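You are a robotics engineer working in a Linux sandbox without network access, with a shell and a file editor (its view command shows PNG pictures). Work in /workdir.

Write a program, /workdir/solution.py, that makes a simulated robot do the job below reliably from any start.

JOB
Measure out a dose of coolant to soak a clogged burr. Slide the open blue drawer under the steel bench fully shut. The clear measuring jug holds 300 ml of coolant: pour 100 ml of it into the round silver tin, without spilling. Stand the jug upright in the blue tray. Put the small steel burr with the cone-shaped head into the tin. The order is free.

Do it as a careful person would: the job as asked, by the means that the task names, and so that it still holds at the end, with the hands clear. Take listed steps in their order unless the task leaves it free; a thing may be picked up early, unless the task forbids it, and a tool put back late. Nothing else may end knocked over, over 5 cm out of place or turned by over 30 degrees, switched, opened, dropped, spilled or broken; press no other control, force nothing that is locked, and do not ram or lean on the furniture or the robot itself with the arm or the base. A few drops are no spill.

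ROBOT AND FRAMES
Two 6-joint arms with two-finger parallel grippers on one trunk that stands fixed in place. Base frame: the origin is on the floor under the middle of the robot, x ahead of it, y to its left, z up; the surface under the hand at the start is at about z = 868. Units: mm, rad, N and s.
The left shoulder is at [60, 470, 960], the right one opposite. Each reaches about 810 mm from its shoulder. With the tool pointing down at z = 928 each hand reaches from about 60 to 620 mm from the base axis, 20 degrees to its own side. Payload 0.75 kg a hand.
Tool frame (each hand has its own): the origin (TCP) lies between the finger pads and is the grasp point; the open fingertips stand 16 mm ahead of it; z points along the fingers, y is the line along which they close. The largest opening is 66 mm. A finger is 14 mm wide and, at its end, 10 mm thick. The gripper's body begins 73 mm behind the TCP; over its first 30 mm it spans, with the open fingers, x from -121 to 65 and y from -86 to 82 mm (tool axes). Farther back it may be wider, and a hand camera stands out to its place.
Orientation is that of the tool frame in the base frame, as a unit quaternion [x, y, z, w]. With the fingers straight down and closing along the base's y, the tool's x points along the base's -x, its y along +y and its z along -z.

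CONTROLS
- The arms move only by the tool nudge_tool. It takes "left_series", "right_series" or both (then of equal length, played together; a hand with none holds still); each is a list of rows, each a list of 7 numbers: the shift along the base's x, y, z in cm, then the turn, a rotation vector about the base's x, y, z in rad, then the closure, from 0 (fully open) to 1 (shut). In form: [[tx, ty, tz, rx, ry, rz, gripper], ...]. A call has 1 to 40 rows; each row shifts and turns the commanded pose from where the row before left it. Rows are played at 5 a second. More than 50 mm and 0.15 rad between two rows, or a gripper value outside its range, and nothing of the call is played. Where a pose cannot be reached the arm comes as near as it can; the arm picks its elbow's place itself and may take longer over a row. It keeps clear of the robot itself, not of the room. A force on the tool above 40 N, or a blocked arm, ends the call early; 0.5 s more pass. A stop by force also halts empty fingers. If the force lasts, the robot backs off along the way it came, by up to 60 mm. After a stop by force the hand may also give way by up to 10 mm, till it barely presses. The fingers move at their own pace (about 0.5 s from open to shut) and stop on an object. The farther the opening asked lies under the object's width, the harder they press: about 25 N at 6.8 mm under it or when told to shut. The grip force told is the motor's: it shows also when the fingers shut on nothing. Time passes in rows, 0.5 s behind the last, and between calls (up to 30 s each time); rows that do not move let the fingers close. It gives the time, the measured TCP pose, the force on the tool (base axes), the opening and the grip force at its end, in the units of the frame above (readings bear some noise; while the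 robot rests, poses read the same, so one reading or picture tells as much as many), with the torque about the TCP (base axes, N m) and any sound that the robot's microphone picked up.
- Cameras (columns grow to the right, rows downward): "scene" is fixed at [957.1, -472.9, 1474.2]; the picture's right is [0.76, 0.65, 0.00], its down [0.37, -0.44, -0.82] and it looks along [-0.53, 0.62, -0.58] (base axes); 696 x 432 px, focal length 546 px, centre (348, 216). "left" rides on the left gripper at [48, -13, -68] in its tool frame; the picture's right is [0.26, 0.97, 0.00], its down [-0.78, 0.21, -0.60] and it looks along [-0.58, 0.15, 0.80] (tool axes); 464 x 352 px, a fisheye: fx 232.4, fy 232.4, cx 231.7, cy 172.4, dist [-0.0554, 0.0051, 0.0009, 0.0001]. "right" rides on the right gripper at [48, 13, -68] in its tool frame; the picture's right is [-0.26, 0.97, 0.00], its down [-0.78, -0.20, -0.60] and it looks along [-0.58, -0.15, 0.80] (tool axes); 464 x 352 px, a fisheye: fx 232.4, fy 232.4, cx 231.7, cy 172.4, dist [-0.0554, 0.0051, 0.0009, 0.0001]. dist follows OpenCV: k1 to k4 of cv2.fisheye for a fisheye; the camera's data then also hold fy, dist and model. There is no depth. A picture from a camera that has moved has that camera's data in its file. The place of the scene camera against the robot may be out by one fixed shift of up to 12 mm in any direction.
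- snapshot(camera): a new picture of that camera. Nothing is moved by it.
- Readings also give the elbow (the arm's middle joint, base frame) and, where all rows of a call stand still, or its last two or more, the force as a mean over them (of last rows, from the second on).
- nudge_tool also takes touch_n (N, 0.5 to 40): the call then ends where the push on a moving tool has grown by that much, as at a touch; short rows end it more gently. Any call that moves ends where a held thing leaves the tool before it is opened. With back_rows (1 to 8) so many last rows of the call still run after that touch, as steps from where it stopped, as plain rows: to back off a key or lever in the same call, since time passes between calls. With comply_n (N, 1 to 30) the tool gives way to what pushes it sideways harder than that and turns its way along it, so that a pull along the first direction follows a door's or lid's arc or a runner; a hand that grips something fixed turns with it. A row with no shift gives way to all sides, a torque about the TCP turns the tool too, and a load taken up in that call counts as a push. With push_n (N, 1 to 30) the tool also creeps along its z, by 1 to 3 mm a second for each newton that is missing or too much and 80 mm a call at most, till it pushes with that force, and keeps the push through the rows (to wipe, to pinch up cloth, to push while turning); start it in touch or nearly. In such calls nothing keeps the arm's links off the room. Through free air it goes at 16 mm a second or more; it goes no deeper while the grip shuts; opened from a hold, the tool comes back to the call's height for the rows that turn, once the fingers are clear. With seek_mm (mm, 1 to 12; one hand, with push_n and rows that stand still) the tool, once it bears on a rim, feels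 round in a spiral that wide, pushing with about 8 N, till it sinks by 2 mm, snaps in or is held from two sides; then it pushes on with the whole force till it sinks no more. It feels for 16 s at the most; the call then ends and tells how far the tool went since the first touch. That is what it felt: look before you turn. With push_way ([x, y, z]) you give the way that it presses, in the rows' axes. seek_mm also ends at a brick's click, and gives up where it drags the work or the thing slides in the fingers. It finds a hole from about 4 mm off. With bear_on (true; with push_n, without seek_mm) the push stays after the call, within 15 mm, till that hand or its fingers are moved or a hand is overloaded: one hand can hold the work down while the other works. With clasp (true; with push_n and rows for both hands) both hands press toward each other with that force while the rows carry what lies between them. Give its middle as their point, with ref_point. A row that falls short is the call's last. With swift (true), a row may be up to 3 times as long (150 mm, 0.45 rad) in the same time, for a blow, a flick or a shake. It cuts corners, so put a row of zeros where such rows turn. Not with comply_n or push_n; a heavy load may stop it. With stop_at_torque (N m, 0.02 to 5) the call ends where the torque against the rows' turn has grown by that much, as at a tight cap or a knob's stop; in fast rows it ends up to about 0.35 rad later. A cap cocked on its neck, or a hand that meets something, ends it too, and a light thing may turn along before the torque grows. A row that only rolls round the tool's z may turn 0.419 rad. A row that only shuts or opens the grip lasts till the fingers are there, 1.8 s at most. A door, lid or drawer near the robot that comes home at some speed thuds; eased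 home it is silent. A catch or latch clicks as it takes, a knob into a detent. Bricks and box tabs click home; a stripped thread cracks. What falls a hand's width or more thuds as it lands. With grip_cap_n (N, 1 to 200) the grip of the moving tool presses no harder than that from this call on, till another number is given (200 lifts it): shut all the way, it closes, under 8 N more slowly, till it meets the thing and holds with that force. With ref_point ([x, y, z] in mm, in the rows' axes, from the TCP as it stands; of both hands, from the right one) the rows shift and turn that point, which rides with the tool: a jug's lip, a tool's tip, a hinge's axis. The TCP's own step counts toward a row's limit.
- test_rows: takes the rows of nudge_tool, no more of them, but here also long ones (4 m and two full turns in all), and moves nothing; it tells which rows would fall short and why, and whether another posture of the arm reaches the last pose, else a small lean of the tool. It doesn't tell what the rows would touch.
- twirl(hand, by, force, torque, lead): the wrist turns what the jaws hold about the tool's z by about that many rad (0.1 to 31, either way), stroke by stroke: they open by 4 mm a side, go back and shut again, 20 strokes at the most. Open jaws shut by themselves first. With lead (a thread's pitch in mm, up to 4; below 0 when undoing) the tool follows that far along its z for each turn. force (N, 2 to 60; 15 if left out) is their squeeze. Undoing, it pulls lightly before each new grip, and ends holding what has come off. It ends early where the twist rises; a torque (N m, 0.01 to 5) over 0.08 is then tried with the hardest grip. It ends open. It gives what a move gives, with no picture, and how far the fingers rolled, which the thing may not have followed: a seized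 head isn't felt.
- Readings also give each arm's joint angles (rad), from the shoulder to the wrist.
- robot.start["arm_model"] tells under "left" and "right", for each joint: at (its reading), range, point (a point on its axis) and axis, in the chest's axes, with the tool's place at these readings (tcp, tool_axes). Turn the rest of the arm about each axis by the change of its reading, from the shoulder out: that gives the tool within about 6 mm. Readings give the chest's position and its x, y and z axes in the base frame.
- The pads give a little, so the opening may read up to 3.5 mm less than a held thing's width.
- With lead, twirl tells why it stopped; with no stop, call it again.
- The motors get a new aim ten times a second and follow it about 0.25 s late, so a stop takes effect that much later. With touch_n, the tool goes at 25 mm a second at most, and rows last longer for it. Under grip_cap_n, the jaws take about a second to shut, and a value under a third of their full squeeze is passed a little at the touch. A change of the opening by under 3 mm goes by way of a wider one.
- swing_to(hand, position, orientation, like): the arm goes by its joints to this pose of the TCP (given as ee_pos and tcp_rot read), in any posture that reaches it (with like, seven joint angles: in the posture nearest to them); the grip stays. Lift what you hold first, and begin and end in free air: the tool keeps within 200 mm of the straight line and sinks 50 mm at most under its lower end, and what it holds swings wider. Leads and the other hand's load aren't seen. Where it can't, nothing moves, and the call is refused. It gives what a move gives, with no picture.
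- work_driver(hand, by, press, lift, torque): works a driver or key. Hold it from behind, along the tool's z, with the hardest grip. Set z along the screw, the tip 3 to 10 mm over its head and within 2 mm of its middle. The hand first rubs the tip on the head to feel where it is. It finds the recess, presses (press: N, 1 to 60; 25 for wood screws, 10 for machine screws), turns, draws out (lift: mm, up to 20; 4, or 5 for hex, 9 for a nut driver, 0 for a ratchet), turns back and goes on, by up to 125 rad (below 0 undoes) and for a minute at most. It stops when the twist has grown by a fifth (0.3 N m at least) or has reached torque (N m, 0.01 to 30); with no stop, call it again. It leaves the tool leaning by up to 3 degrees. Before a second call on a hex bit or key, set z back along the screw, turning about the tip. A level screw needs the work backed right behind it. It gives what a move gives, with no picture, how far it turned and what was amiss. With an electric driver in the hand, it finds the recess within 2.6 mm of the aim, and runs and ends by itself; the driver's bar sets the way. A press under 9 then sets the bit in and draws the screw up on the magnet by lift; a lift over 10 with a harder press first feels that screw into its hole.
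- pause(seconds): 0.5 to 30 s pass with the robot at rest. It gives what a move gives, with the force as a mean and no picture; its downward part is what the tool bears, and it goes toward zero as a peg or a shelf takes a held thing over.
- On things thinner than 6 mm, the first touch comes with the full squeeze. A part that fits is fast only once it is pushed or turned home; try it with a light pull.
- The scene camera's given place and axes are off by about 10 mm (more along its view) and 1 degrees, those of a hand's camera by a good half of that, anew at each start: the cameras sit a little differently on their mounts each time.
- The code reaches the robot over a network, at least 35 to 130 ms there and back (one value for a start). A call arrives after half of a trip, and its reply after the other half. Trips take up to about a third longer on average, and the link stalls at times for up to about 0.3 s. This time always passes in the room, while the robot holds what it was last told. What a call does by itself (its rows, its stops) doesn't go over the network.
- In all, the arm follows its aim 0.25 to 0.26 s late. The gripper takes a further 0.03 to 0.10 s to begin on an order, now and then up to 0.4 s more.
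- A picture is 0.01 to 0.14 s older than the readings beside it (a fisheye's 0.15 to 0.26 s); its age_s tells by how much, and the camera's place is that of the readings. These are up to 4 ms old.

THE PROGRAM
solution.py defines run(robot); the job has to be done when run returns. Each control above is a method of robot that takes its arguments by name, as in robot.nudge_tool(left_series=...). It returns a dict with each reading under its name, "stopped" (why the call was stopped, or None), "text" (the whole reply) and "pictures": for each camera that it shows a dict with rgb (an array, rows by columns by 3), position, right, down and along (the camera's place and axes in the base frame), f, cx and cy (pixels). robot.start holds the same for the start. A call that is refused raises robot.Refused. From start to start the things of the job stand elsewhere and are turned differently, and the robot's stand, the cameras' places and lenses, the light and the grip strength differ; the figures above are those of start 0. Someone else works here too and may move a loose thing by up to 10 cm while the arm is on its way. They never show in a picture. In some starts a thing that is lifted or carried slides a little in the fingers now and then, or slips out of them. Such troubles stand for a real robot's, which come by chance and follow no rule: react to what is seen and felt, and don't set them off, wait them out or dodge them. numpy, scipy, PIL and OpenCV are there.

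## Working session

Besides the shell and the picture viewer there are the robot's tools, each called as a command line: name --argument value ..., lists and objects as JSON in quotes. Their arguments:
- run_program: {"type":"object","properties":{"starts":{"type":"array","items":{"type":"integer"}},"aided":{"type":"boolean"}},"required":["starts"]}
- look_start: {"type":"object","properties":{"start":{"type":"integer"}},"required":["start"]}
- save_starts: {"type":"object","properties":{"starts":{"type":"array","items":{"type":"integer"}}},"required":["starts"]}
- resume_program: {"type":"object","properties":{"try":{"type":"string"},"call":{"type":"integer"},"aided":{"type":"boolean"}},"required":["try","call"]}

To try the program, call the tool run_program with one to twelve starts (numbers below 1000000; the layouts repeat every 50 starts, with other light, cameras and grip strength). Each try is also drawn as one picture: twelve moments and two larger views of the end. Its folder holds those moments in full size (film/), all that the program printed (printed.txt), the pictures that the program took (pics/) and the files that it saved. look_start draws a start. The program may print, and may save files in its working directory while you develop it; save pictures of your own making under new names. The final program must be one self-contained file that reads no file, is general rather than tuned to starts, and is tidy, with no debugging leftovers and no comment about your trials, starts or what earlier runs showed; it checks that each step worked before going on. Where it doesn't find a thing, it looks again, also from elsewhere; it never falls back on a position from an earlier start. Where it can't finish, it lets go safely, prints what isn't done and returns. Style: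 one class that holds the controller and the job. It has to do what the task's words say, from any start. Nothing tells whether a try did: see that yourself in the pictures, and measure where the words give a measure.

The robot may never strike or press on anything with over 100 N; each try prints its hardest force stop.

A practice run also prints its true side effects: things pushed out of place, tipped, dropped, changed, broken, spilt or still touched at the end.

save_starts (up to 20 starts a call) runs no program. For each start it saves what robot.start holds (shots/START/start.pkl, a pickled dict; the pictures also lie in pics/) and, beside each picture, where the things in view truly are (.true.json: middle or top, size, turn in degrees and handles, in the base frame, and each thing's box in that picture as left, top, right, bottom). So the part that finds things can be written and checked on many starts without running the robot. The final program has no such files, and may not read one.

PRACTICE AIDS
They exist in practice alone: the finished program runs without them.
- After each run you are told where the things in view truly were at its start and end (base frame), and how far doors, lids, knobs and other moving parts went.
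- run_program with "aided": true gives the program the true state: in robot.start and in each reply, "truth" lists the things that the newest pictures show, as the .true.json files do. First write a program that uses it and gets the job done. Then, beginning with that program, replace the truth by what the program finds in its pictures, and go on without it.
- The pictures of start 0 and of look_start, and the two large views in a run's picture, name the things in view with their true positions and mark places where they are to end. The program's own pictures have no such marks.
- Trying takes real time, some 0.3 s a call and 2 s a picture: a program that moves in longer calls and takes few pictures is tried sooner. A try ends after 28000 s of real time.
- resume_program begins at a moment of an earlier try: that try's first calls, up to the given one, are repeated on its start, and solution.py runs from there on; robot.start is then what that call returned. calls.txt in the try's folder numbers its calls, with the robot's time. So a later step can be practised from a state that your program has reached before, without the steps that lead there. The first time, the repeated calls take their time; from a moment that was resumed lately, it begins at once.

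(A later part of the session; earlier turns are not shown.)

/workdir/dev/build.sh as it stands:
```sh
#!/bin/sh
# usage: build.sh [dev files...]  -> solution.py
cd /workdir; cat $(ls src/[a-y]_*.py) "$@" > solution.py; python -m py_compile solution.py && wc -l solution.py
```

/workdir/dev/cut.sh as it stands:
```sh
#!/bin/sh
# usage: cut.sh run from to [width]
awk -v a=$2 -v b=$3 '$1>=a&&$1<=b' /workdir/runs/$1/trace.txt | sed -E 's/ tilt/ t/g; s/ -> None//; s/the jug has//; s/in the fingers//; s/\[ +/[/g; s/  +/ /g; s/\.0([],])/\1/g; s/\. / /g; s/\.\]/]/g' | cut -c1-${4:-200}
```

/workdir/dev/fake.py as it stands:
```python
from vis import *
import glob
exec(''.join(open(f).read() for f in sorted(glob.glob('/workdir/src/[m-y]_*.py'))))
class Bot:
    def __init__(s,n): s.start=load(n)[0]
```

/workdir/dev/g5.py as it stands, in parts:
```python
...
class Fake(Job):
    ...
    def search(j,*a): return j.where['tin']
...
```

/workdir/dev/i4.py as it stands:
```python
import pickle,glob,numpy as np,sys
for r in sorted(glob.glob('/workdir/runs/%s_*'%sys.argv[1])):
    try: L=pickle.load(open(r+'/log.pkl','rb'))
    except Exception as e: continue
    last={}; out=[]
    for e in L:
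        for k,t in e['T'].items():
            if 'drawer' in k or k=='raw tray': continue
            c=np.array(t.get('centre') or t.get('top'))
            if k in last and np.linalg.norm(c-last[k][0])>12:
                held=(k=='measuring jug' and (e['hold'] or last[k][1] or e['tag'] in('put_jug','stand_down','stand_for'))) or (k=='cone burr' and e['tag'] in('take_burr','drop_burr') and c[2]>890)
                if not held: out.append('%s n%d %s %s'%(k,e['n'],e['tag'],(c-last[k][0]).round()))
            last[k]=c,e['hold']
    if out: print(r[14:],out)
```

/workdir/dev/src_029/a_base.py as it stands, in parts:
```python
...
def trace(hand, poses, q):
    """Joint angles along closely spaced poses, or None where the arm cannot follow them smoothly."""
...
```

```bash
cd /workdir/dev; (timeout 550 python g5.py $(seq 0 19) > /tmp/g5a.txt &  timeout 550 python g5.py $(seq 20 39) > /tmp/g5b.txt; wait); cat /tmp/g5a.txt /tmp/g5b.txt | cut -c1-230
```

```text
0 L50h~ 10.0/65 ~(110,-19,-180) R50h 11.3/79 >(204,-275,-96) H8 b11.2 POUR 70/20 q62 >(110,10,180) H8 b11.2 L50h 10.9/76 >(285,328,-165) H6 b10.9 room61 4s/1
1 R55r~ 10.0/63 ~(110,-110,-72) R50h 10.8/78 >(84,-384,-79) b10.8 POUR 70/0 q83 >(110,-50,168) H4 b10.7 L50h 11.6/71 >(169,183,-169) H6 b11.5 room61 8s/5
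2 R45r~ 8.8/76 ~(110,-79,168) R50h 10.7/83 >(177,-350,-95) H8 b10.6 POUR 65/8 q60 >(110,10,180) H8 b11.2 L50h 10.9/76 >(213,318,-143) H6 b10.9 room61 13s/9
3 R55r~ 10.0/62 ~(139,-140,-180) R50h 10.2/98 >(121,-436,-106) H8 b10.1 POUR 60/4 q59 >(110,10,180) H9 b11.8 L50h 11.6/69 >(270,243,-169) H6 b11.5 room61 5s/1
4 R45r~ 9.9/60 ~(140,-110,-167) R50h 9.4/108 >(170,-405,-91) H8 b9.8 POUR 70/4 q63 >(110,-20,180) H9 b10.6 L50h 11.6/66 >(216,234,-141) H7 b11.5 room61 4s/1
5 R50h 11.1/91 >(91,-338,-78) H4 b11.5 POUR 70/0 q62 >(80,-20,180) H4 b11.6 L50h 11.8/63 >(192,263,-158) H8 b11.8 room67 3s/1
6 R60r~ 10.9/46 ~(107,37,-35) L55r~ 9.9/63 ~(80,39,-108) R50h 11.6/85 >(118,-236,-92) H9 b11.5 POUR 65/16 q59 >(110,40,-167) H8 b11.9 L50h 11.6/63 >(192,355,145) H8 b11.6 room68 20s/12
7 R50h 12.2/76 >(158,-346,-84) H6 b12.1 POUR 70/4 q63 >(110,-20,180) H5 b10.7 L50h 11.6/66 >(238,233,124) H7 b11.5 room61 3s/1
8 R55r~ 9.8/54 ~(110,-19,-108) R50h 11.2/89 >(144,-342,-94) H7 b11.1 POUR 70/12 q61 >(110,10,180) H9 b11.8 L50h 11.6/69 >(288,347,-164) H6 b11.5 room68 10s/6
9 R55r~ 10.9/42 ~(88,-127,-80) R50h 10.7/82 >(177,-358,-111) H5 b10.6 POUR 65/20 q59 >(110,10,180) H8 b11.8 L50h 11.6/69 >(174,250,176) H6 b11.5 room61 8s/5
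10 R60r~ 10.8/50 ~(188,-249,79) R45r~ 7.3/98 ~(140,-260,156) R50h 8.4/109 >(128,-212,-73) b10.9 POUR 70/8 q59 >(110,70,-167) H4 b11.9 L50h 10.4/81 >(195,379,149) H7 b10.3 room68 13s/8
11 R45r~ 9.6/64 ~(110,-110,-12) R45r~ 8.9/67 ~(110,-80,-108) R50h 10.3/97 >(143,-389,-95) H7 b10.2 POUR 70/8 q59 >(110,10,180) H10 b11.8 L50h 11.6/69 >(202,330,-150) H8 b11.6 room68 15s/8
12 R50h 11.8/72 >(179,-322,-102) H9 b11.8 POUR 60/12 q59 >(110,-20,180) H8 b10.6 L50h 11.6/66 >(210,219,-162) H6 b11.5 room61 3s/1
13 R60r~ 11.0/45 ~(91,-135,73) R45r~ 9.0/76 ~(80,-169,156) R50h 10.7/83 >(137,-394,-110) H9 b11.9 POUR 70/20 q61 >(80,10,180) H8 b12.1 L50h 11.8/65 >(284,223,174) H6 b11.9 room47 13s/5
14 L50h~ 9.9/65 ~(109,-20,180) R50h 11.3/79 >(184,-449,-97) H9 b11.2 POUR 70/4 q59 >(110,10,180) H9 b11.2 L50h 10.9/76 >(167,276,-155) H6 b10.9 room61 6s/2
15 R50h 12.2/67 >(113,-362,-79) H6 b12.1 POUR 70/0 q74 >(110,-20,180) H5 b10.6 L50h 11.6/66 >(200,244,-153) H7 b11.5 room61 3s/1
16 R55r~ 9.7/67 ~(140,-260,-84) R50h 9.6/90 >(95,-241,-64) b9.8 POUR 70/0 q63 >(110,10,180) H2 b11.9 L50h 10.9/76 >(223,349,-123) H8 b10.9 room60 5s/1
17 L50h 11.0/95 >(110,10,180) b10.9 R50h 11.4/75 >(139,-309,-70) H5 b11.5 POUR 70/0 q75 >(140,10,180) H5 b11.0 L50h 10.7/79 >(156,277,-172) H6 b10.6 room68 4s/1
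18 L45r~ 9.5/68 ~(110,39,-144) R50h 11.2/92 >(172,-482,-112) H8 b11.1 POUR 60/4 q60 >(110,10,180) H8 b11.2 L50h 10.9/76 >(211,328,-180) H6 b10.9 room68 6s/2
19 R60r~ 11.1/38 ~(95,23,-146) R50h 10.7/96 >(148,-234,-102) H8 b10.6 POUR 55/16 q60 >(110,40,-167) H8 b11.2 L50h 11.0/71 >(214,382,-156) H7 b10.9 room68 5s/1
20 R50h 10.8/90 >(141,-345,-100) H7 b10.7 POUR 65/12 q60 >(110,10,180) H8 b11.8 L50h 11.6/69 >(261,232,125) H7 b11.5 room61 3s/1
21 R50h~ 9.9/63 ~(140,-19,-167) R50h 11.1/87 >(103,-273,-68) H3 b11.7 POUR 70/0 q66 >(110,-20,180) H3 b11.4 L50h 11.6/66 >(246,258,-163) H7 b11.6 room68 4s/1
22 L62h~ 9.4/85 ~(110,-50,168) R50h 12.0/66 >(109,-334,-83) H4 b12.1 POUR 70/4 q61 >(110,10,180) H5 b11.8 L50h 11.6/69 >(250,316,151) H7 b11.5 room61 5s/2
23 R50h 11.1/74 >(200,-342,-94) H8 b11.1 POUR 70/12 q59 >(110,10,180) H8 b11.2 L50h 10.9/76 >(314,325,148) H7 b10.9 X313,325 room61 3s/2
24 R60r~ 11.0/46 ~(127,-20,-124) R50h 11.1/93 >(131,-341,-89) H8 b11.0 POUR 70/8 q60 >(110,10,180) H5 b11.8 L50h 11.6/69 >(336,261,146) H9 b11.7 X336,261 room46 6s/2
25 R45r~ 9.1/67 ~(110,-79,-168) R50h 10.3/99 >(106,-351,-96) H8 b11.6 POUR 60/4 q60 >(110,10,180) H4 b11.9 L50h 11.6/69 >(166,292,140) H8 b11.5 room68 5s/1
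26 L50h~ 10.4/58 ~(109,-50,168) R50h 12.0/66 >(145,-331,-93) H8 b12.0 POUR 70/12 q59 >(110,10,180) H9 b11.8 L50h 11.6/69 >(267,210,114) H7 b11.6 room60 7s/3
27 R45r~ 8.0/80 ~(140,-169,-120) R50h 8.3/117 >(182,-510,-105) H7 b10.0 POUR 70/4 q59 >(110,-80,156) H9 b10.9 L50h 11.7/73 >(252,177,130) H7 b11.6 room68 6s/2
28 R50h 10.9/89 >(174,-342,-109) H8 b10.8 POUR 65/20 q59 >(80,10,180) H8 b11.5 L50h 11.2/74 >(186,241,-148) H7 b11.1 room60 3s/1
29 L50h~ 10.1/62 ~(110,-50,168) R50h 12.0/66 >(170,-345,-115) H8 b12.0 POUR 60/20 q58 >(80,10,180) H8 b11.5 L50h 11.2/74 >(182,304,142) H8 b11.3 room60 10s/6
30 L50h~ 9.8/75 ~(110,-20,180) R50h 11.3/79 >(178,-348,-111) H8 b11.2 POUR 55/12 q60 >(110,10,180) H8 b11.2 L50h 10.9/76 >(211,399,155) H6 b10.9 room68 5s/2
31 R45r~ 9.6/65 ~(80,-79,-84) R50h 9.8/96 >(188,-324,-92) H7 b10.0 POUR 70/12 q61 >(110,10,180) H8 b11.2 L50h 10.9/76 >(297,260,110) H7 b11.1 room61 14s/10
32 R50h 10.2/98 >(180,-406,-122) H7 b10.1 POUR 60/20 q58 >(80,-20,180) H8 b10.8 L50h 11.8/63 >(178,282,-173) H7 b11.8 room68 3s/1
33 R50h 11.9/74 >(111,-331,-83) H4 b11.9 POUR 70/4 q60 >(80,-20,180) H4 b11.6 L50h 11.8/63 >(219,200,-172) H6 b11.8 room68 3s/1
34 R45r~ 8.1/87 ~(110,-110,-72) R50h 10.8/78 >(103,-428,-87) H7 b10.9 POUR 70/0 q80 >(110,10,180) H5 b11.2 L50h 10.9/76 >(273,235,-175) H6 b10.9 room68 7s/4
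35 R50h 10.7/91 >(169,-371,-87) H9 b10.7 POUR 70/4 q61 >(110,-50,168) H9 b10.7 L50h 11.6/71 >(235,252,-141) H8 b11.5 room60 3s/1
36 R72h~ 11.1/49 ~(133,-82,151) R45r~ 9.2/68 ~(109,-79,-167) R50h 10.3/99 >(125,-379,-89) H4 b12.1 POUR 70/4 q59 >(110,10,180) H5 b11.8 L50h 11.6/69 >(259,286,-172) H7 b11.8 room68 5s/1
37 L72h~ 10.6/64 ~(109,-20,180) R50h 11.3/79 >(148,-337,-78) H5 b11.5 POUR 70/0 q60 >(110,10,180) H5 b11.3 L50h 10.9/76 >(236,260,-175) H6 b10.9 room61 4s/1
38 R45r~ 8.9/78 ~(110,-139,-84) R50h 9.7/94 >(190,-418,-104) H6 b9.6 POUR 65/8 q59 >(110,10,180) H8 b11.2 L50h 10.9/76 >(243,285,-159) H6 b10.9 room68 7s/3
39 R45r~ 9.3/70 ~(109,-200,156) R50h 9.0/101 >(200,-457,-103) H9 b10.1 POUR 70/8 q59 >(110,-20,180) H9 b10.6 L50h 11.6/66 >(286,256,-153) H7 b11.5 room68 8s/4
```

```bash
cd /workdir; dev/build.sh dev/dbg.py dev/p5.py; python -c "import solution"; cp -r src dev/src_030
```

```text
1875 solution.py
```

run_program --starts '[22,107,35,8,55,10,51,52,53,54,56,59]' --aided true

```text
start 22: the simulator could not run this start; take another

start 107: the simulator could not run this start; take another

start 35: the simulator could not run this start; take another

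start 8: the simulator could not run this start; take another

start 55: the simulator could not run this start; take another

start 10: the simulator could not run this start; take another

start 51: the simulator could not run this start; take another

start 52: the simulator could not run this start; take another

start 53: the simulator could not run this start; take another

start 54: the simulator could not run this start; take another

start 56: the simulator could not run this start; take another

start 59: the simulator could not run this start; take another
```

```bash
cd /workdir; df -h . /tmp | cat; free -m; ls runs | tail -5; ls runs/030_* 2>/dev/null | head; ps aux --sort=-%cpu | head -5; python -m py_compile solution.py && echo compiles; ls -la solution.py
```

```text
Filesystem      Size  Used Avail Use% Mounted on
/dev/vda        252G  7.8G   74G  10% /
/dev/vda        252G  7.8G   74G  10% /
               total        used        free      shared  buff/cache   available
Mem:            3987         339        3684          13         175        3647
Swap:              0           0           0
030_start54
030_start55
030_start56
030_start59
030_start8
runs/030_start10:
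pics
printed.txt
solution.py
trace.txt

runs/030_start107:
pics
printed.txt
solution.py
USER       PID %CPU %MEM    VSZ   RSS TTY      STAT START   TIME COMMAND
root      5770  0.5  0.0      0     0 ?        I    21:00   0:17 [kdamond.0]
root         1  0.4  0.3  68808 14044 ?        S<Ll 16:22   1:28 /process_api --firecracker-init --addr 0.0.0.0:2024 --max-ws-buffer-size 32768 --block-local-connections --log-vsock-port 5002 --control-vsock-port 5001 --listen-vsock-port 2024 --tcp-readiness-only --auth-required
root      5904  0.0  0.0      0     0 ?        I    21:25   0:00 [kworker/1:2-virtio_vsock]
compiles
-rw-r--r-- 1 agent agent 97498 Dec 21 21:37 solution.py
```

```bash
cd /workdir; for d in runs/030_*; do echo "$d $(wc -l < $d/trace.txt) | $(tail -1 $d/trace.txt | cut -c1-90) | $(tail -2 $d/printed.txt | tr '\n' ' ' | cut -c1-200)"; done; ls -la --time-style=full-iso runs/030_start10 runs/030_start8
```

```text
runs/030_start10 196 | 209 388.9 < tip [2.01,0.14,50.56,52.56,25] -> None  | 
runs/030_start107 181 | 207 319.0 < tip [1.74,0.07,52.78,54.78,25] -> None  | 
runs/030_start22 180 | 205 313.9 < tip [1.71,0.35,55.40,57.40,25] -> None  | 
runs/030_start35 154 | 177 262.1 < tip [1.66,0.07,60.28,54.28,30] -> None  | 
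runs/030_start51 168 | 176 288.5 < see_hold [] -> False sc=0.71 slid d=[ 2.6 -0.5 -1.9] r=[0.4 2.7 0.2] est [ 430 | 
runs/030_start52 177 | 196 330.8 < tip [1.52,0.14,53.56,55.56,25] -> None  | 
runs/030_start53 171 | 196 331.2 < see_hold [] -> False sc=0.90 slid d=[ 3.4 -0.9  4.4] r=[-0.2  5.9  0.1] est [  | 
runs/030_start54 177 | 199 314.7 < tip [1.61,0.07,60.28,54.28,30] -> None  | 
runs/030_start55 157 | 181 253.7 < tip [1.78,0.00,54.50,56.50,25] -> None  | 
runs/030_start56 191 | 204 354.6 < tip [1.90,0.35,57.40,59.40,25] -> None  | 
runs/030_start59 190 | 200 348.2 < tip [1.62,0.35,57.40,59.40,25] -> None  | 
runs/030_start8 170 | 183 298.9 < see_hold [] -> False sc=0.77 slid d=[ 3.2 -1.   4. ] r=[-0.3  3.8  0.2] est [  | 
runs/030_start10:
total 144
drwxr-xr-x   4 agent agent  4096 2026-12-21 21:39:10.849254626 +0000 .
drwxr-xr-x 128 agent agent  4096 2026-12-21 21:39:46.525253024 +0000 ..
drwxr-xr-x   2 agent agent 12288 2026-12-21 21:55:18.993211147 +0000 .link
drwxr-xr-x   2 agent agent  4096 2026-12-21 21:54:55.716736529 +0000 pics
-rw-r--r--   1 agent agent     0 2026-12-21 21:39:10.513254641 +0000 printed.txt
-rw-r--r--   1 agent agent 97498 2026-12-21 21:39:10.160640578 +0000 solution.py
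-rw-r--r--   1 agent agent 21583 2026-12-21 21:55:18.992953688 +0000 trace.txt

runs/030_start8:
total 144
drwxr-xr-x   4 agent agent  4096 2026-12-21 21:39:09.233254698 +0000 .
drwxr-xr-x 128 agent agent  4096 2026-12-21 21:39:46.525253024 +0000 ..
drwxr-xr-x   2 agent agent 12288 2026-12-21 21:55:06.200719221 +0000 .link
drwxr-xr-x   2 agent agent  4096 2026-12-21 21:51:17.120415433 +0000 pics
-rw-r--r--   1 agent agent     0 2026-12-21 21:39:08.885254714 +0000 printed.txt
-rw-r--r--   1 agent agent 97498 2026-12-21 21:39:08.528105413 +0000 solution.py
-rw-r--r--   1 agent agent 20797 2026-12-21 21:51:17.693221984 +0000 trace.txt
```

```bash
cd /workdir; ls -l --time-style=full-iso runs/030_*/trace.txt | awk '{print $7,$9}'; dev/cut.sh 030_start8 170 200 170 | tail -8; grep -h "!" runs/030_*/trace.txt | cut -c1-100; ls runs/030_start8/pics | tail -3
```

```text
21:55:18.992953688 runs/030_start10/trace.txt
21:55:18.278001436 runs/030_start107/trace.txt
21:55:14.739751911 runs/030_start22/trace.txt
21:55:16.205754239 runs/030_start35/trace.txt
21:51:06.989222465 runs/030_start51/trace.txt
21:55:14.573211346 runs/030_start52/trace.txt
21:53:57.373214813 runs/030_start53/trace.txt
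21:53:02.767455776 runs/030_start54/trace.txt
21:55:19.405677223 runs/030_start55/trace.txt
21:55:12.074768321 runs/030_start56/trace.txt
21:55:16.765211248 runs/030_start59/trace.txt
21:51:17.693221984 runs/030_start8/trace.txt
176 294.5 < tip [1.53,0.21,52.84,54.84,25] 
177 294.5 < see_hold [] -> False sc=0.79 slid d=[3.2 -1 4 ] r=[-0.3 3.8 0.2] est [530 -329 1003] ([530 -381 950] yaw-112 t54.8) w=22.0 b=9.4 q3=72 F=[-19.3, -6, -12.1] TR
178 296.0 < tip [1.53,0.21,54.84,56.84,25] 
179 296.0 < see_hold [] -> False sc=0.79 slid d=[3.2 -1 4 ] r=[-0.3 3.8 0.2] est [531 -326 1001] ([531 -380 951] yaw-114 t56.9) w=22.0 b=9.5 q3=71 F=[-20, -7, -13.4] TRUE
180 297.5 < tip [1.53,0.21,56.84,58.84,25] 
181 297.5 < see_hold [] -> False sc=0.76 slid d=[3.2 -1 4 ] r=[-0.3 3.8 0.2] est [530 -324 1000] ([530 -380 952] yaw-115 t58.9) w=22.0 b=9.6 q3=70 F=[-20, -6.8, -13.5] TR
182 298.9 < tip [1.53,0.21,58.84,60.84,25] 
183 298.9 < see_hold [] -> False sc=0.77 slid d=[3.2 -1 4 ] r=[-0.3 3.8 0.2] est [530 -322 1002] ([530 -380 955] yaw-116 t61.0) w=22.0 b=9.6 q3=68 F=[-20, -7.4, -12.5] TR
213_right.png
215_right.json
215_right.png
```

run_program --starts '[22,107,35,8,55,10,51,52,53,54]' --aided true

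```text
start 22: the program ran to its end; ended at 519 s after 361 calls; force stops 0; side effects: none; picture: runs/031_start22/film.png
truly, at the start (base frame, mm): left bench drawer middle [491.0, 200.0, 780.0], slid to 60.0 (shut 0.0, open 360.0); measuring jug middle [534.0, -29.0, 952.0], turned 150.0 degrees; offcut tin middle [490.0, -214.0, 905.0], turned -179.0 degrees; raw tray top [650.0, 316.0, 884.0], turned 121.0 degrees; cone burr middle [513.0, -300.0, 885.0], turned -90.0 degrees; hex key middle [440.0, 70.0, 751.0], turned -90.0 degrees
truly, at the end (base frame, mm): left bench drawer middle [551.0, 200.0, 780.0], slid to -0.0 (shut 0.0, open 360.0); measuring jug middle [648.0, 320.0, 956.0], turned 143.0 degrees; offcut tin middle [491.0, -213.0, 905.0], turned -179.0 degrees; raw tray top [651.0, 317.0, 884.0], turned 121.0 degrees; blue parts tray middle [651.0, 317.0, 900.0], turned 121.0 degrees
truly, parts that move: left bench drawer slides from 0 (shut) to 360 (open) mm: 60 at the start, -0 to 60 on the way, -0 at the end; right bench drawer slides from 0 (shut) to 360 (open) mm: 0 at the start, 0 to 0 on the way, 0 at the end; bleed button slides from 0 (shut) to 4 (open) mm: -0 at the start, -0 to -0 on the way, -0 at the end; main air valve turns from 0 (shut) to 90 (open) degrees: 0 at the start, 0 to 0 on the way, 0 at the end
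Done; the tin holds about 105 ml.
312 trace lines; calls 361 pics 127 real 1535 s

start 107: the program ran to its end; ended at 533 s after 359 calls; force stops 0; side effects: none; picture: runs/031_start107/film.png
truly, at the start (base frame, mm): left bench drawer middle [441.0, 200.0, 780.0], slid to 60.0 (shut 0.0, open 360.0); measuring jug middle [564.0, -36.0, 952.0], turned -167.0 degrees; offcut tin middle [492.0, -226.0, 905.0], turned -5.0 degrees; raw tray top [584.0, 293.0, 884.0], turned -87.0 degrees; cone burr middle [463.0, -300.0, 885.0], turned -90.0 degrees; hex key middle [390.0, 70.0, 751.0], turned -90.0 degrees; blue parts tray middle [584.0, 293.0, 900.0], turned -87.0 degrees
truly, at the end (base frame, mm): left bench drawer middle [501.0, 200.0, 780.0], slid to -0.0 (shut 0.0, open 360.0); measuring jug middle [588.0, 235.0, 956.0], turned 123.0 degrees; offcut tin middle [493.0, -225.0, 905.0], turned -5.0 degrees; raw tray top [584.0, 293.0, 884.0], turned -87.0 degrees; blue parts tray middle [584.0, 293.0, 900.0], turned -87.0 degrees; plug gauge middle [670.0, -475.0, 887.0], turned -70.0 degrees; right bench drawer middle [500.0, -660.0, 780.0], slid to 0.0 (shut 0.0, open 360.0)
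truly, parts that move: left bench drawer slides from 0 (shut) to 360 (open) mm: 60 at the start, 0 to 60 on the way, -0 at the end; right bench drawer slides from 0 (shut) to 360 (open) mm: 0 at the start, 0 to 0 on the way, 0 at the end; bleed button slides from 0 (shut) to 4 (open) mm: -0 at the start, -0 to -0 on the way, -0 at the end; main air valve turns from 0 (shut) to 90 (open) degrees: 0 at the start, 0 to 0 on the way, 0 at the end
Done; the tin holds about 103 ml.
312 trace lines; calls 359 pics 126 real 1405 s

start 35: the program ran to its end; ended at 463 s after 331 calls; force stops 0; side effects: none; picture: runs/031_start35/film.png
truly, at the start (base frame, mm): left bench drawer middle [441.0, 150.0, 780.0], slid to 60.0 (shut 0.0, open 360.0); measuring jug middle [528.0, -104.0, 952.0], turned -178.0 degrees; offcut tin middle [510.0, -250.0, 905.0], turned -90.0 degrees; raw tray top [585.0, 252.0, 884.0], turned -111.0 degrees; cone burr middle [463.0, -350.0, 885.0], turned -90.0 degrees; hex key middle [390.0, 20.0, 751.0], turned -90.0 degrees; blue parts tray middle [585.0, 252.0, 900.0], turned -111.0 degrees; index card middle [665.0, -270.0, 881.0], turned -96.0 degrees
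truly, at the end (base frame, mm): left bench drawer middle [501.0, 150.0, 780.0], slid to -0.0 (shut 0.0, open 360.0); measuring jug middle [587.0, 238.0, 956.0], turned -144.0 degrees; offcut tin middle [510.0, -250.0, 905.0], turned -90.0 degrees; raw tray top [585.0, 252.0, 884.0], turned -111.0 degrees; blue parts tray middle [585.0, 252.0, 900.0], turned -111.0 degrees; plug gauge middle [670.0, -525.0, 887.0], turned -70.0 degrees
truly, parts that move: left bench drawer slides from 0 (shut) to 360 (open) mm: 60 at the start, -0 to 60 on the way, -0 at the end; right bench drawer slides from 0 (shut) to 360 (open) mm: 0 at the start, 0 to 0 on the way, 0 at the end; near spindle switch turns from 0 (shut) to 80 (open) degrees: 0 at the start, 0 to 0 on the way, 0 at the end; bleed button slides from 0 (shut) to 4 (open) mm: -0 at the start, -0 to -0 on the way, -0 at the end
Done; the tin holds about 99 ml.
283 trace lines; calls 331 pics 113 real 1197 s

start 8: the program ran to its end; ended at 715 s after 431 calls; force stops 0; side effects: none; picture: runs/031_start8/film.png
truly, at the start (base frame, mm): left bench drawer middle [491.0, 200.0, 780.0], slid to 60.0 (shut 0.0, open 360.0); measuring jug middle [539.0, -49.0, 952.0], turned -15.0 degrees; offcut tin middle [539.0, -221.0, 905.0], turned 81.0 degrees; raw tray top [688.0, 347.0, 884.0], turned -174.0 degrees; cone burr middle [513.0, -300.0, 885.0], turned -90.0 degrees; hex key middle [440.0, 70.0, 751.0], turned -90.0 degrees
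truly, at the end (base frame, mm): left bench drawer middle [551.0, 200.0, 780.0], slid to -0.0 (shut 0.0, open 360.0); measuring jug middle [684.0, 337.0, 956.0], turned -165.0 degrees; offcut tin middle [560.0, -158.0, 905.0], turned 83.0 degrees; raw tray top [688.0, 347.0, 884.0], turned -174.0 degrees
truly, parts that move: left bench drawer slides from 0 (shut) to 360 (open) mm: 60 at the start, -0 to 60 on the way, -0 at the end; right bench drawer slides from 0 (shut) to 360 (open) mm: 0 at the start, 0 to 0 on the way, 0 at the end; near spindle switch turns from 0 (shut) to 80 (open) degrees: 0 at the start, 0 to 0 on the way, 0 at the end; bleed button slides from 0 (shut) to 4 (open) mm: -0 at the start, -0 to -0 on the way, -0 at the end; main air valve turns from 0 (shut) to 90 (open) degrees: 0 at the start, 0 to 0 on the way, 0 at the end; pressure knob turns from 0 (shut) to 160 (open) degrees: 120 at the start, 120 to 120 on the way, 120 at the end
Trouble in trying to stand the jug in the tray: the jug has slid far in the fingers
Done; the tin holds about 103 ml.
382 trace lines; calls 431 pics 134 real 1679 s

start 55: the program ran to its end; ended at 483 s after 343 calls; force stops 0; side effects: none; picture: runs/031_start55/film.png
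truly, at the start (base frame, mm): left bench drawer middle [491.0, 200.0, 780.0], slid to 60.0 (shut 0.0, open 360.0); measuring jug middle [522.0, -53.0, 952.0], turned -163.0 degrees; offcut tin middle [467.0, -219.0, 905.0], turned -147.0 degrees; raw tray top [609.0, 274.0, 884.0], turned -148.0 degrees; cone burr middle [513.0, -300.0, 885.0], turned -90.0 degrees; hex key middle [440.0, 70.0, 751.0], turned -90.0 degrees
truly, at the end (base frame, mm): left bench drawer middle [551.0, 200.0, 780.0], slid to -0.0 (shut 0.0, open 360.0); measuring jug middle [570.0, 237.0, 956.0], turned 143.0 degrees; offcut tin middle [467.0, -219.0, 905.0], turned -147.0 degrees; raw tray top [609.0, 274.0, 884.0], turned -148.0 degrees; blue parts tray middle [609.0, 274.0, 900.0], turned -148.0 degrees
truly, parts that move: left bench drawer slides from 0 (shut) to 360 (open) mm: 60 at the start, -0 to 60 on the way, -0 at the end; right bench drawer slides from 0 (shut) to 360 (open) mm: 0 at the start, 0 to 0 on the way, 0 at the end
Done; the tin holds about 100 ml.
286 trace lines; calls 343 pics 123 real 1354 s

start 10: the program ran to its end; ended at 603 s after 368 calls; force stops 0; side effects: none; picture: runs/031_start10/film.png
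truly, at the start (base frame, mm): left bench drawer middle [441.0, 250.0, 780.0], slid to 60.0 (shut 0.0, open 360.0); measuring jug middle [622.0, 3.0, 952.0], turned 12.0 degrees; offcut tin middle [433.0, -99.0, 905.0], turned -2.0 degrees; raw tray top [545.0, 379.0, 884.0], turned 149.0 degrees; cone burr middle [463.0, -250.0, 885.0], turned -90.0 degrees; blue parts tray middle [545.0, 379.0, 900.0], turned 149.0 degrees; hex key middle [390.0, 120.0, 751.0], turned -90.0 degrees
truly, at the end (base frame, mm): left bench drawer middle [501.0, 250.0, 780.0], slid to -0.0 (shut 0.0, open 360.0); measuring jug middle [560.0, 372.0, 956.0], turned 150.0 degrees; offcut tin middle [433.0, -99.0, 905.0], turned -2.0 degrees; raw tray top [545.0, 379.0, 884.0], turned 149.0 degrees; blue parts tray middle [545.0, 379.0, 900.0], turned 149.0 degrees; right bench drawer middle [500.0, -610.0, 780.0], slid to 0.0 (shut 0.0, open 360.0); plug gauge middle [670.0, -425.0, 887.0], turned -70.0 degrees
truly, parts that move: left bench drawer slides from 0 (shut) to 360 (open) mm: 60 at the start, -0 to 60 on the way, -0 at the end; right bench drawer slides from 0 (shut) to 360 (open) mm: 0 at the start, 0 to 0 on the way, 0 at the end; near spindle switch turns from 0 (shut) to 80 (open) degrees: 0 at the start, 0 to 0 on the way, 0 at the end
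Trouble in trying to pour the dose: there is no free way for the jug
Done; the tin holds about 97 ml.
341 trace lines; calls 368 pics 106 real 1315 s

start 51: the program ran to its end; ended at 485 s after 325 calls; force stops 0; side effects: none; picture: runs/031_start51/film.png
truly, at the start (base frame, mm): left bench drawer middle [441.0, 150.0, 780.0], slid to 60.0 (shut 0.0, open 360.0); measuring jug middle [629.0, -96.0, 952.0], turned -2.0 degrees; offcut tin middle [413.0, -264.0, 905.0], turned 173.0 degrees; raw tray top [519.0, 183.0, 884.0], turned 161.0 degrees; cone burr middle [463.0, -350.0, 885.0], turned -90.0 degrees; blue parts tray middle [519.0, 183.0, 900.0], turned 161.0 degrees; hex key middle [390.0, 20.0, 751.0], turned -90.0 degrees
truly, at the end (base frame, mm): left bench drawer middle [501.0, 150.0, 780.0], slid to -0.0 (shut 0.0, open 360.0); measuring jug middle [512.0, 176.0, 956.0], turned -168.0 degrees; offcut tin middle [402.0, -175.0, 905.0], turned 171.0 degrees; raw tray top [519.0, 183.0, 884.0], turned 161.0 degrees; blue parts tray middle [519.0, 183.0, 900.0], turned 161.0 degrees; plug gauge middle [670.0, -525.0, 887.0], turned -70.0 degrees
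truly, parts that move: left bench drawer slides from 0 (shut) to 360 (open) mm: 60 at the start, -0 to 60 on the way, -0 at the end; right bench drawer slides from 0 (shut) to 360 (open) mm: 0 at the start, 0 to 0 on the way, 0 at the end
Done; the tin holds about 96 ml.
288 trace lines; calls 325 pics 102 real 1303 s

start 52: the program ran to its end; ended at 591 s after 399 calls; force stops 0; side effects: none; picture: runs/031_start52/film.png
truly, at the start (base frame, mm): left bench drawer middle [441.0, 150.0, 780.0], slid to 60.0 (shut 0.0, open 360.0); measuring jug middle [420.0, -45.0, 952.0], turned 66.0 degrees; offcut tin middle [530.0, -229.0, 905.0], turned 81.0 degrees; raw tray top [583.0, 321.0, 884.0], turned -173.0 degrees; cone burr middle [463.0, -350.0, 885.0], turned -90.0 degrees; hex key middle [390.0, 20.0, 751.0], turned -90.0 degrees
truly, at the end (base frame, mm): left bench drawer middle [501.0, 150.0, 780.0], slid to -0.0 (shut 0.0, open 360.0); measuring jug middle [580.0, 304.0, 956.0], turned -141.0 degrees; offcut tin middle [533.0, -226.0, 905.0], turned 81.0 degrees; raw tray top [583.0, 321.0, 884.0], turned -173.0 degrees; blue parts tray middle [583.0, 321.0, 900.0], turned -173.0 degrees; plug gauge middle [670.0, -525.0, 887.0], turned -70.0 degrees
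truly, parts that move: left bench drawer slides from 0 (shut) to 360 (open) mm: 60 at the start, -0 to 60 on the way, -0 at the end; right bench drawer slides from 0 (shut) to 360 (open) mm: 0 at the start, 0 to 0 on the way, 0 at the end
Trouble in trying to pour the dose: the jug has slid far in the fingers
Trouble in trying to stand the jug in the tray: the jug has slid far in the fingers
Done; the tin holds about 95 ml.
373 trace lines; calls 399 pics 120 real 1498 s

start 53: the program ran to its end; ended at 688 s after 409 calls; force stops 1, the hardest at 40 N; side effects: none; picture: runs/031_start53/film.png
truly, at the start (base frame, mm): left bench drawer middle [491.0, 100.0, 780.0], slid to 60.0 (shut 0.0, open 360.0); measuring jug middle [637.0, -110.0, 952.0], turned 135.0 degrees; offcut tin middle [552.0, -318.0, 905.0], turned -86.0 degrees; raw tray top [670.0, 243.0, 884.0], turned 161.0 degrees; cone burr middle [513.0, -400.0, 885.0], turned -90.0 degrees; hex key middle [440.0, -30.0, 751.0], turned -90.0 degrees
truly, at the end (base frame, mm): left bench drawer middle [551.0, 100.0, 780.0], slid to -0.0 (shut 0.0, open 360.0); measuring jug middle [671.0, 234.0, 956.0], turned -168.0 degrees; offcut tin middle [552.0, -318.0, 905.0], turned -86.0 degrees; raw tray top [670.0, 243.0, 884.0], turned 161.0 degrees
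truly, parts that move: left bench drawer slides from 0 (shut) to 360 (open) mm: 60 at the start, -0 to 60 on the way, -0 at the end; right bench drawer slides from 0 (shut) to 360 (open) mm: 0 at the start, 0 to 0 on the way, 0 at the end; bleed button slides from 0 (shut) to 4 (open) mm: -0 at the start, -0 to -0 on the way, -0 at the end; main air valve turns from 0 (shut) to 90 (open) degrees: 0 at the start, 0 to 0 on the way, 0 at the end
STOPPED 47 nudge_tool stopped in row 7 (left hand): the force on the tool passed its limit at 40 N (the readings are from after the stop); the commanded pose is now the measured one
STOPPED 78 nudge_tool stopped in row 11 (right hand): the held thing left the tool; the commanded pose is now the measured one
Trouble in trying to pour the dose: the jug has slid far in the fingers
Trouble in trying to stand the jug in the tray: the jug has turned far in the fingers
Done; the tin holds about 96 ml.
373 trace lines; calls 409 pics 123 real 1590 s

start 54: the program ran to its end; ended at 590 s after 404 calls; force stops 0; side effects: none; picture: runs/031_start54/film.png
truly, at the start (base frame, mm): left bench drawer middle [441.0, 150.0, 780.0], slid to 60.0 (shut 0.0, open 360.0); measuring jug middle [583.0, -90.0, 952.0], turned 157.0 degrees; offcut tin middle [519.0, -284.0, 905.0], turned -86.0 degrees; raw tray top [581.0, 272.0, 884.0], turned 69.0 degrees; cone burr middle [463.0, -350.0, 885.0], turned -90.0 degrees; blue parts tray middle [581.0, 272.0, 900.0], turned 69.0 degrees; hex key middle [390.0, 20.0, 751.0], turned -90.0 degrees
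truly, at the end (base frame, mm): left bench drawer middle [501.0, 150.0, 780.0], slid to -0.0 (shut 0.0, open 360.0); measuring jug middle [583.0, 277.0, 956.0], turned -141.0 degrees; offcut tin middle [519.0, -284.0, 905.0], turned -86.0 degrees; blue parts tray middle [581.0, 272.0, 900.0], turned 69.0 degrees; plug gauge middle [670.0, -525.0, 887.0], turned -70.0 degrees
truly, parts that move: left bench drawer slides from 0 (shut) to 360 (open) mm: 60 at the start, -0 to 60 on the way, -0 at the end; right bench drawer slides from 0 (shut) to 360 (open) mm: 0 at the start, 0 to 0 on the way, 0 at the end; near spindle switch turns from 0 (shut) to 80 (open) degrees: 0 at the start, 0 to 0 on the way, 0 at the end; bleed button slides from 0 (shut) to 4 (open) mm: -0 at the start, -0 to -0 on the way, -0 at the end
Trouble in trying to stand the jug in the tray: the jug has slid far in the fingers
Done; the tin holds about 96 ml.
348 trace lines; calls 404 pics 129 real 1449 s
```

```bash
cd /workdir; cd dev; python i4.py 031 | sed -E "s/'hex key[^']*',? ?//g"; cat > i3.py <<'E'
import glob,re,numpy as np,sys
rows=[]
for r in sorted(glob.glob('/workdir/runs/029_*/trace.txt')+glob.glob('/workdir/runs/03*_*/trace.txt')):
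    seq=[]; peak=None; cur=None; sl=0
    for l in open(r):
        if '> instalments' in l: cur=[]; seq.append(cur); peak=None
        m=re.search(r'< tip \[[^,]*,([^,]*),([^,]*),([^,]*),25\]',l)
        if m: peak=float(m.group(3))
        m=re.search(r'< gauge .*-> ([\d.]+) ',l)
        if m and peak is not None and cur is not None: cur.append([peak,float(m.group(1)),sl]); peak=None; sl=0
        if '< see_hold [] -> True' in l and cur is not None: sl=1
        if '< instalments' in l or '! instalments' in l: cur=None; peak=None
    for c in seq:
        if len(sys.argv)>1 and sys.argv[1] in r: print(r[14:-10],' '.join('%.1f:%.0f%s'%(p,d,'*' if s else '') for p,d,s in c))
        for a,b,c_ in zip(c,c[1:],c[2:]):
            if not(b[2] or c_[2]) and b[1]>3: rows.append((c_[1]-b[1],b[1]-a[1],c_[0]-b[0],b[1]))
R=np.array(rows); print(len(R))
for name,m in (('all',R[:,0]>-99),('late',R[:,3]>70),('big',(R[:,3]>25)&(R[:,3]<70))):
    A=np.c_[R[m,1],R[m,2],np.ones(m.sum())]; x=np.linalg.lstsq(A,R[m,0],rcond=None)[0]; print(name,x.round(2),np.std(A@x-R[m,0]).round(1),m.sum())
E
python i3.py 031; cd ..; dev/cut.sh 031_start53 38 56 170;  dev/cut.sh 031_start53 62 112 170 | grep -v "< move"
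```

```text
031_start10 ['cone burr n89 drop_burr [  2.  -1. -71.]']
031_start107 ['cone burr n89 drop_burr [ -5.   3. -72.]']
031_start22 ['cone burr n85 drop_burr [ -1.   1. -72.]']
031_start35 ['cone burr n77 take_burr [-34. -77.   0.]', 'cone burr n109 drop_burr [  0.   5. -75.]']
031_start51 ['offcut tin n60 take_burr [-4. 33.  0.]', 'offcut tin n76 drop_burr [-7. 57.  0.]', 'cone burr n85 drop_burr [ -1.  -1. -73.]']
031_start52 ['cone burr n83 drop_burr [  3.  -1. -71.]']
031_start53 ['cone burr n84 drop_burr [ -4.  -9. -69.]']
031_start54 ['cone burr n85 drop_burr [ -3.   0. -72.]']
031_start55 ['cone burr n87 drop_burr [ -2.  -2. -76.]']
031_start8 ['offcut tin n61 take_burr [26. 63.  0.]', 'cone burr n76 take_burr [-54.  45.   0.]', 'cone burr n109 drop_burr [  1.  -5. -71.]']
031_start10 56.6:0 58.6:1 60.6:35 63.6:97
031_start107 56.3:0 58.3:0 60.3:14 62.3:62 63.7:87 63.9:103
031_start22 54.3:0* 54.8:0* 56.8:0 58.8:0 60.8:38 63.6:94 63.2:105
031_start35 56.3:0 58.3:0 60.3:31 63.6:99
031_start51 54.0:0* 54.5:0 56.5:0 58.5:0 60.5:42 63.1:96
031_start52 56.6:0 58.6:0 60.6:24 62.6:67 63.7:95
031_start53 56.6:0 52.6:0* 57.1:0 59.1:4 61.1:44 63.5:96
031_start54 56.3:0 58.3:0 60.3:0 62.3:45 64.7:96
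031_start55 56.0:0 58.0:0 60.0:9 62.0:51 64.1:92 64.0:100
031_start8 57.7:0* 57.7:0* 58.2:0 60.2:0 62.2:20 64.2:62 65.7:93 65.5:103
44
all [ 0.   16.24 10.22] 4.3 44
late [ 0.3  26.09  0.8 ] 2.2 11
big [-0.22 17.39 15.67] 2.5 22
 38 89.5 < move [left,([384 240 811] yaw180 t135.0),2] p=[384 240 811] e=[0 -0 -0] r=[0.1 0.1 0.3] w=0.2 F=[-11.3, 9, 5.2]
 39 91.5 < move [left,([386 240 811] yaw180 t135.0),2] p=[385 240 811] e=[-1 0 -1] r=[0.3 0.1 0 ] w=0.2 F=[-11.1, 7.7, 5.1]
 40 93.6 < move [left,([388 240 811] yaw180 t135.0),2] p=[387 240 811] e=[-0 0 -1] r=[-0.1 0.3 0.1] w=0.2 F=[-11.1, 8.6, 5.9]
 41 95.6 < move [left,([390 240 811] yaw180 t135.0),2] p=[389 240 811] e=[-1 -0 -1] r=[-0 0.2 0.2] w=0.2 F=[-11.4, 8.8, 5.1]
 42 97.7 < move [left,([392 240 811] yaw180 t135.0),2] p=[391 240 811] e=[-1 -0 -1] r=[-0 0.4 0.2] w=0.2 F=[-12, 8.6, 4.2]
 43 99.7 < move [left,([394 240 811] yaw180 t135.0),2] p=[392 240 811] e=[-1 -0 -1] r=[0.1 0.4 0.2] w=0.2 F=[-13, 9.1, 6.7]
 44 101.7 < move [left,([396 240 811] yaw180 t135.0),2] p=[392 239 810] e=[-4 -1 -1] r=[0.1 0.5 0.3] w=0.2 F=[-20.4, 10.6, 11.7]
 45 103.8 < move [left,([398 240 811] yaw180 t135.0),2] p=[392 238 809] e=[-5 -2 -2] r=[-0.3 0.6 -0 ] w=0.2 F=[-25, 8.5, 11.8]
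 46 105.8 < move [left,([400 240 811] yaw180 t135.0),2] p=[392 238 809] e=[-7 -2 -2] r=[-0.2 0.7 -0.1] w=0.2 F=[-28.2, 7.2, 13.8]
 48 109.0 < move [left,([402 240 811] yaw180 t135.0),2] -> stopped in row 7 (left hand): the force on the tool passed its limit at 40 N (the readings are from after the s
 49 114.4 < move [left,([311 240 815] yaw180 t158.0),60] p=[309 243 811] e=[-2 3 -3] r=[0.8 0.4 0.3] w=0.0 F=[6.6, -8.7, -8.4]
 50 116.5 < move [left,([311 240 925] yaw180 t158.0)] p=[309 241 922] e=[-2 1 -3] r=[0.4 0.3 0.3] w=0.0 F=[0, 0.6, -10.3]
 51 117.9 < set_grip [left,66] p=[308 240 923] e=[-3 0 -2] r=[0 0.6 0.2] w=65.9 F=[0.9, -2, -8]
 51 117.9 < push_drawer 
 53 122.2 < see_drawer [[402 90 835]] 
 53 122.2 < shut_drawer 
 53 122.2 > put_burr []
 56 129.6 < burr_in [view,[529 -398.3 880 ],220] -> ([513 -398 880] yaw180 t0.0) 
 62 136.6 < set_grip [right,24] p=[487 -398 982] e=[0 0 1] r=[-0.2 -0.4 -0.1] w=24.1 F=[12.8, 2.6, 0.6]
 72 148.3 < set_grip [right,0] p=[516 -399 897] e=[-1 0 1] r=[0.1 0.1 -0.1] w=4.3 F=[-4.8, -0.5, -0.1]
 74 151.8 < take_burr -> [8.7 0 9.8] 
 74 151.8 > drop_burr [[8.7 0 9.8]]
 77 154.6 < spot [right,view,tin] -> True 
 80 160.0 < set_grip [right,13] p=[558 -319 907] e=[-0 -0 1] r=[-0.1 -0.1 -0 ] w=13.2 F=[6.7, 2.1, 1.1]
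 81 162.0 < drop_burr 
 82 163.3 < set_grip [right,66] p=[558 -319 974] e=[-1 0 2] r=[0.1 0.3 -0 ] w=65.8 F=[-2, -0.5, -8.2]
 84 165.1 < spot [right,view,tin] -> True 
 84 165.1 < burr_lies_in_tin [] -> True 
 84 165.1 < put_burr 
 84 165.1 > pour_dose []
 87 168.1 < spot [right,view,jug] -> True 
 87 168.1 < spot [right,view,tin] -> True 
 87 168.1 locate jug [2 -1.6 0 ] -1 tin [0.3 -0.4 0 ] tray [10 -3] 1 off [0.1 0.1 0.1 -0.3 0 -2.9] [-0.3 0.3 -0.4 0.5 0.4 -3.8]
 87 168.1 < locate [right,[jug,tin]] None
 87 168.1 < best_grip [right] -> [right,gripr55/58] 
 88 169.9 > take_jug [right,gripr55/58]
 93 175.4 < last_look [right] -> ([649 -122 879] yaw134 t0.6) 
 94 176.8 < set_grip [right,36] p=[561 -191 1023] e=[2 -1 1] r=[0 -0.6 -0 ] w=35.7 F=[-11.5, -9, -5.4]
 95 178.8 < reach [right,[0.6 0.4 1.3 -0.6 0.6 0.8],60] p=[600 -183 1067] e=[-1 1 2] r=[0 -0.1 -0 ] w=35.7 F=[-14.7, -9.5, -2.9] q3=77
 97 181.8 < reach [right,[0.5 0.5 1 -0.5 0.7 0.6],60] p=[651 -183 1069] e=[-1 -1 -3] r=[0.1 0.3 -0.4] w=35.7 F=[-20.6, -12.5, -7.1] q3=60
 99 184.1 < reach [right,[0.5 0.6 1.1 -0.5 0.6 0.7],60] p=[660 -178 1044] e=[0 -1 2] r=[-0.1 -0.6 0.4] w=35.7 F=[2.3, 2.6, 6.5] q3=61
100 185.9 < reach [right,[0.5 0.6 1.1 -0.6 0.6 0.7],30] p=[666 -173 1018] e=[0 1 -1] r=[0.1 -0.2 -0.1] w=35.7 F=[1, 0.2, 5.7] q3=62
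101 187.1 < set_grip [right,0] p=[666 -172 1019] e=[0 2 0] r=[0.7 -0.2 -0.3] w=5.0 F=[5.1, 3.2, 8.2]
101 187.1 < see_hold [] -> False sc=0.00 slid d=[0 0 -0.3] r=[0 0 0] est [642 -109 953] ([651 -117 881] yaw134 t0.7) w=5.0 b=10.1~ q3=62 F=[5.1, 3.2, 8.2] TRUE [634, -108
101 187.1 < take_jug sc=0.00 slid d=[0 0 -0.3] r=[0 0 0] est [642 -109 953] ([651 -117 881] yaw134 t0.7) w=5.0 b=10.1~ q3=62 F=[5.1, 3.2, 8.2] TRUE [634, -108, 953] y138.
101 187.1 > stand_for [right]
105 202.9 SLID 7 None p=[588 -165 1026] e=[-0 1 7] r=[1 0.3 -0.5] w=4.2 F=[19, 8.4, 1.7] sc=0.00 slid d=[0 0 -0.3] r=[0 0 0] est [526 -138 960] ([538 -136 888] yaw180 t1.
105 202.9 > stand_down []
107 205.1 < set_grip [right,36] p=[587 -164 1026] e=[-1 0 1] r=[0.2 0.1 0.2] w=35.9 F=[-0.8, -0.1, -1.3]
108 206.4 < reach [right,[0.4 0.4 1.4 0.8 0.7 -1 ],50] p=[581 -166 1048] e=[-1 1 0] r=[-0.1 -0.3 0.6] w=35.9 F=[1.9, 0.7, -7.9] q3=80
109 207.8 < reach [right,[0.4 0.3 1.4 0.8 0.7 -1 ],50] p=[573 -170 1076] e=[0 0 -1] r=[-0.2 0.3 -0.3] w=35.9 F=[1.4, -0.2, -8.7] q3=78
110 209.9 < reach [right,[0.3 0.2 1.6 0.9 0.7 -1.1],50] p=[550 -218 1070] e=[0 0 -0] r=[0.3 0.2 -0 ] w=35.9 F=[17.5, 6.3, 1.5] q3=90
111 211.1 < set_grip [right,66] p=[550 -219 1070] e=[-0 -0 0] r=[0.4 0 0.1] w=65.9 F=[17.7, 5.8, 0.9]
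111 211.1 < release [([539 -140 880] yaw180 t0.0)] TRUE [529, -136, 952] y-179.0 t0 f880.0
111 211.1 < stand_down 
111 211.1 < stand_for 
```

```bash
cd /workdir/dev; sed -n 110,190p ../src/d_outlines.py
```

```text
# ---------------------------------------------------------------- finding the things

def bench_grid(near, span, step):
    return np.mgrid[-span:span + 1:step, -span:span + 1:step, 0:1].reshape(3, -1).T + [near[0], near[1], BENCH]


def peaks(places, score, count, apart):
    """The best places that lie well apart."""
    found, score = [], score.copy()
    for _ in range(count):
        found.append(places[score.argmax()])
        score[np.linalg.norm(places - found[-1], axis=1) < apart] = -9
    return found


def ring_means(view, channel, places, radii, z):
    """Means of a channel on rings about each of many places."""
    means = []
    for radius in radii:
        pixels = project(view, places[:, None] + arc(radius, z, count=10)[0])
        free = sample(view["free"], pixels)
        means.append((sample(view[channel], pixels) * free).sum(1) / (free.sum(1) + 0.01))
    return means


def find_round(view, outline, radius, z, near, span, prior):
    """The best fit of a vessel that stands on the bench and shows a circle of this radius at this height."""
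    places = bench_grid(near, span, 5)
    points, tangents = arc(radius, z, count=28)
    score = agreement(blur(view["edges"], 1.5), *across(view, places[:, None] + points, tangents)).mean(1)
    starts = peaks(places, score + prior(places), 4, 25)

    def best_fit(poses):
        fits = [fit(view, outline, pose, STANDING) for pose in poses]
        return max(((pose, score + prior(pose[0][None])[0]) for pose, score in fits), key=lambda f: f[1])

    foot, axes = best_fit((place, np.eye(3)) for place in starts)[0]
    leans = [axes, np.eye(3), *(turn(0.06 * heading(a)) for a in np.arange(6) * np.pi / 3)]
    return best_fit((foot + z * (axes[:, 2] - lean[:, 2]), lean) for lean in leans)


STANDING = np.array([20, 20, 10, 0.05, 0.05, 1e-3])
TURNS = rad(np.arange(0, 360, 2))
GOOD_FIT = {"tin": 0.62, "jug": 0.5}
SIDES = [(0, 55), (-60, 48), (60, 48), (-25, 68), (30, 38)]     # sides and heights to look from, in degrees


def find_tin(view, near, span):
    def not_coolant(places):
        inner, outer = ring_means(view, "light", places, (30, 62), 50)
        return -np.clip(3 * (inner - outer), 0, 0.4)
    return find_round(view, tin_outline, 42, 49, near, span, not_coolant)


def find_jug(view, near, span, level):
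    def greenish(places):
        inner, outer = ring_means(view, "green", places, (35, 85), level)
        return np.clip(15 * (inner - outer) - 0.3, -0.4, 0)
    return find_round(view, lambda eye: jug_body(eye, level), bore(level), level, near, span, greenish)


def turn_scores(view, pose):
    """For each of the jug's TURNS, how well the picture shows the handle there, by its edges and its green tint."""
    edges, scores = blur(view["edges"], 0.6), []
    for axes in (pose[1] @ about_z(a) for a in TURNS):
        eye = (view["eye"] - pose[0]) @ axes
        (points, tangents), (middle, _, half) = ([part @ axes.T for part in shape(eye)] for shape in (jug_handle, handle_bar))
        centre = project(view, pose[0] + middle)
        side = np.array([[[1]], [[-1]]]) * (project(view, pose[0] + middle + half) - centre)
        inner, outer = centre + 0.6 * side, centre + side + 2 * unit(side)
        tint = (sample(view["green"], inner) - sample(view["green"], outer)) * (sample(view["free"], outer) > 0.9).all(0)
        band = (np.clip(tint / 0.008, -1, 1) * np.exp(-(tint / 0.06) ** 2)).min(axis=0)
        scores.append(agreement(edges, *across(view, pose[0] + points, tangents)).mean() + band.mean())
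    return np.array(scores) - np.median(scores)
```

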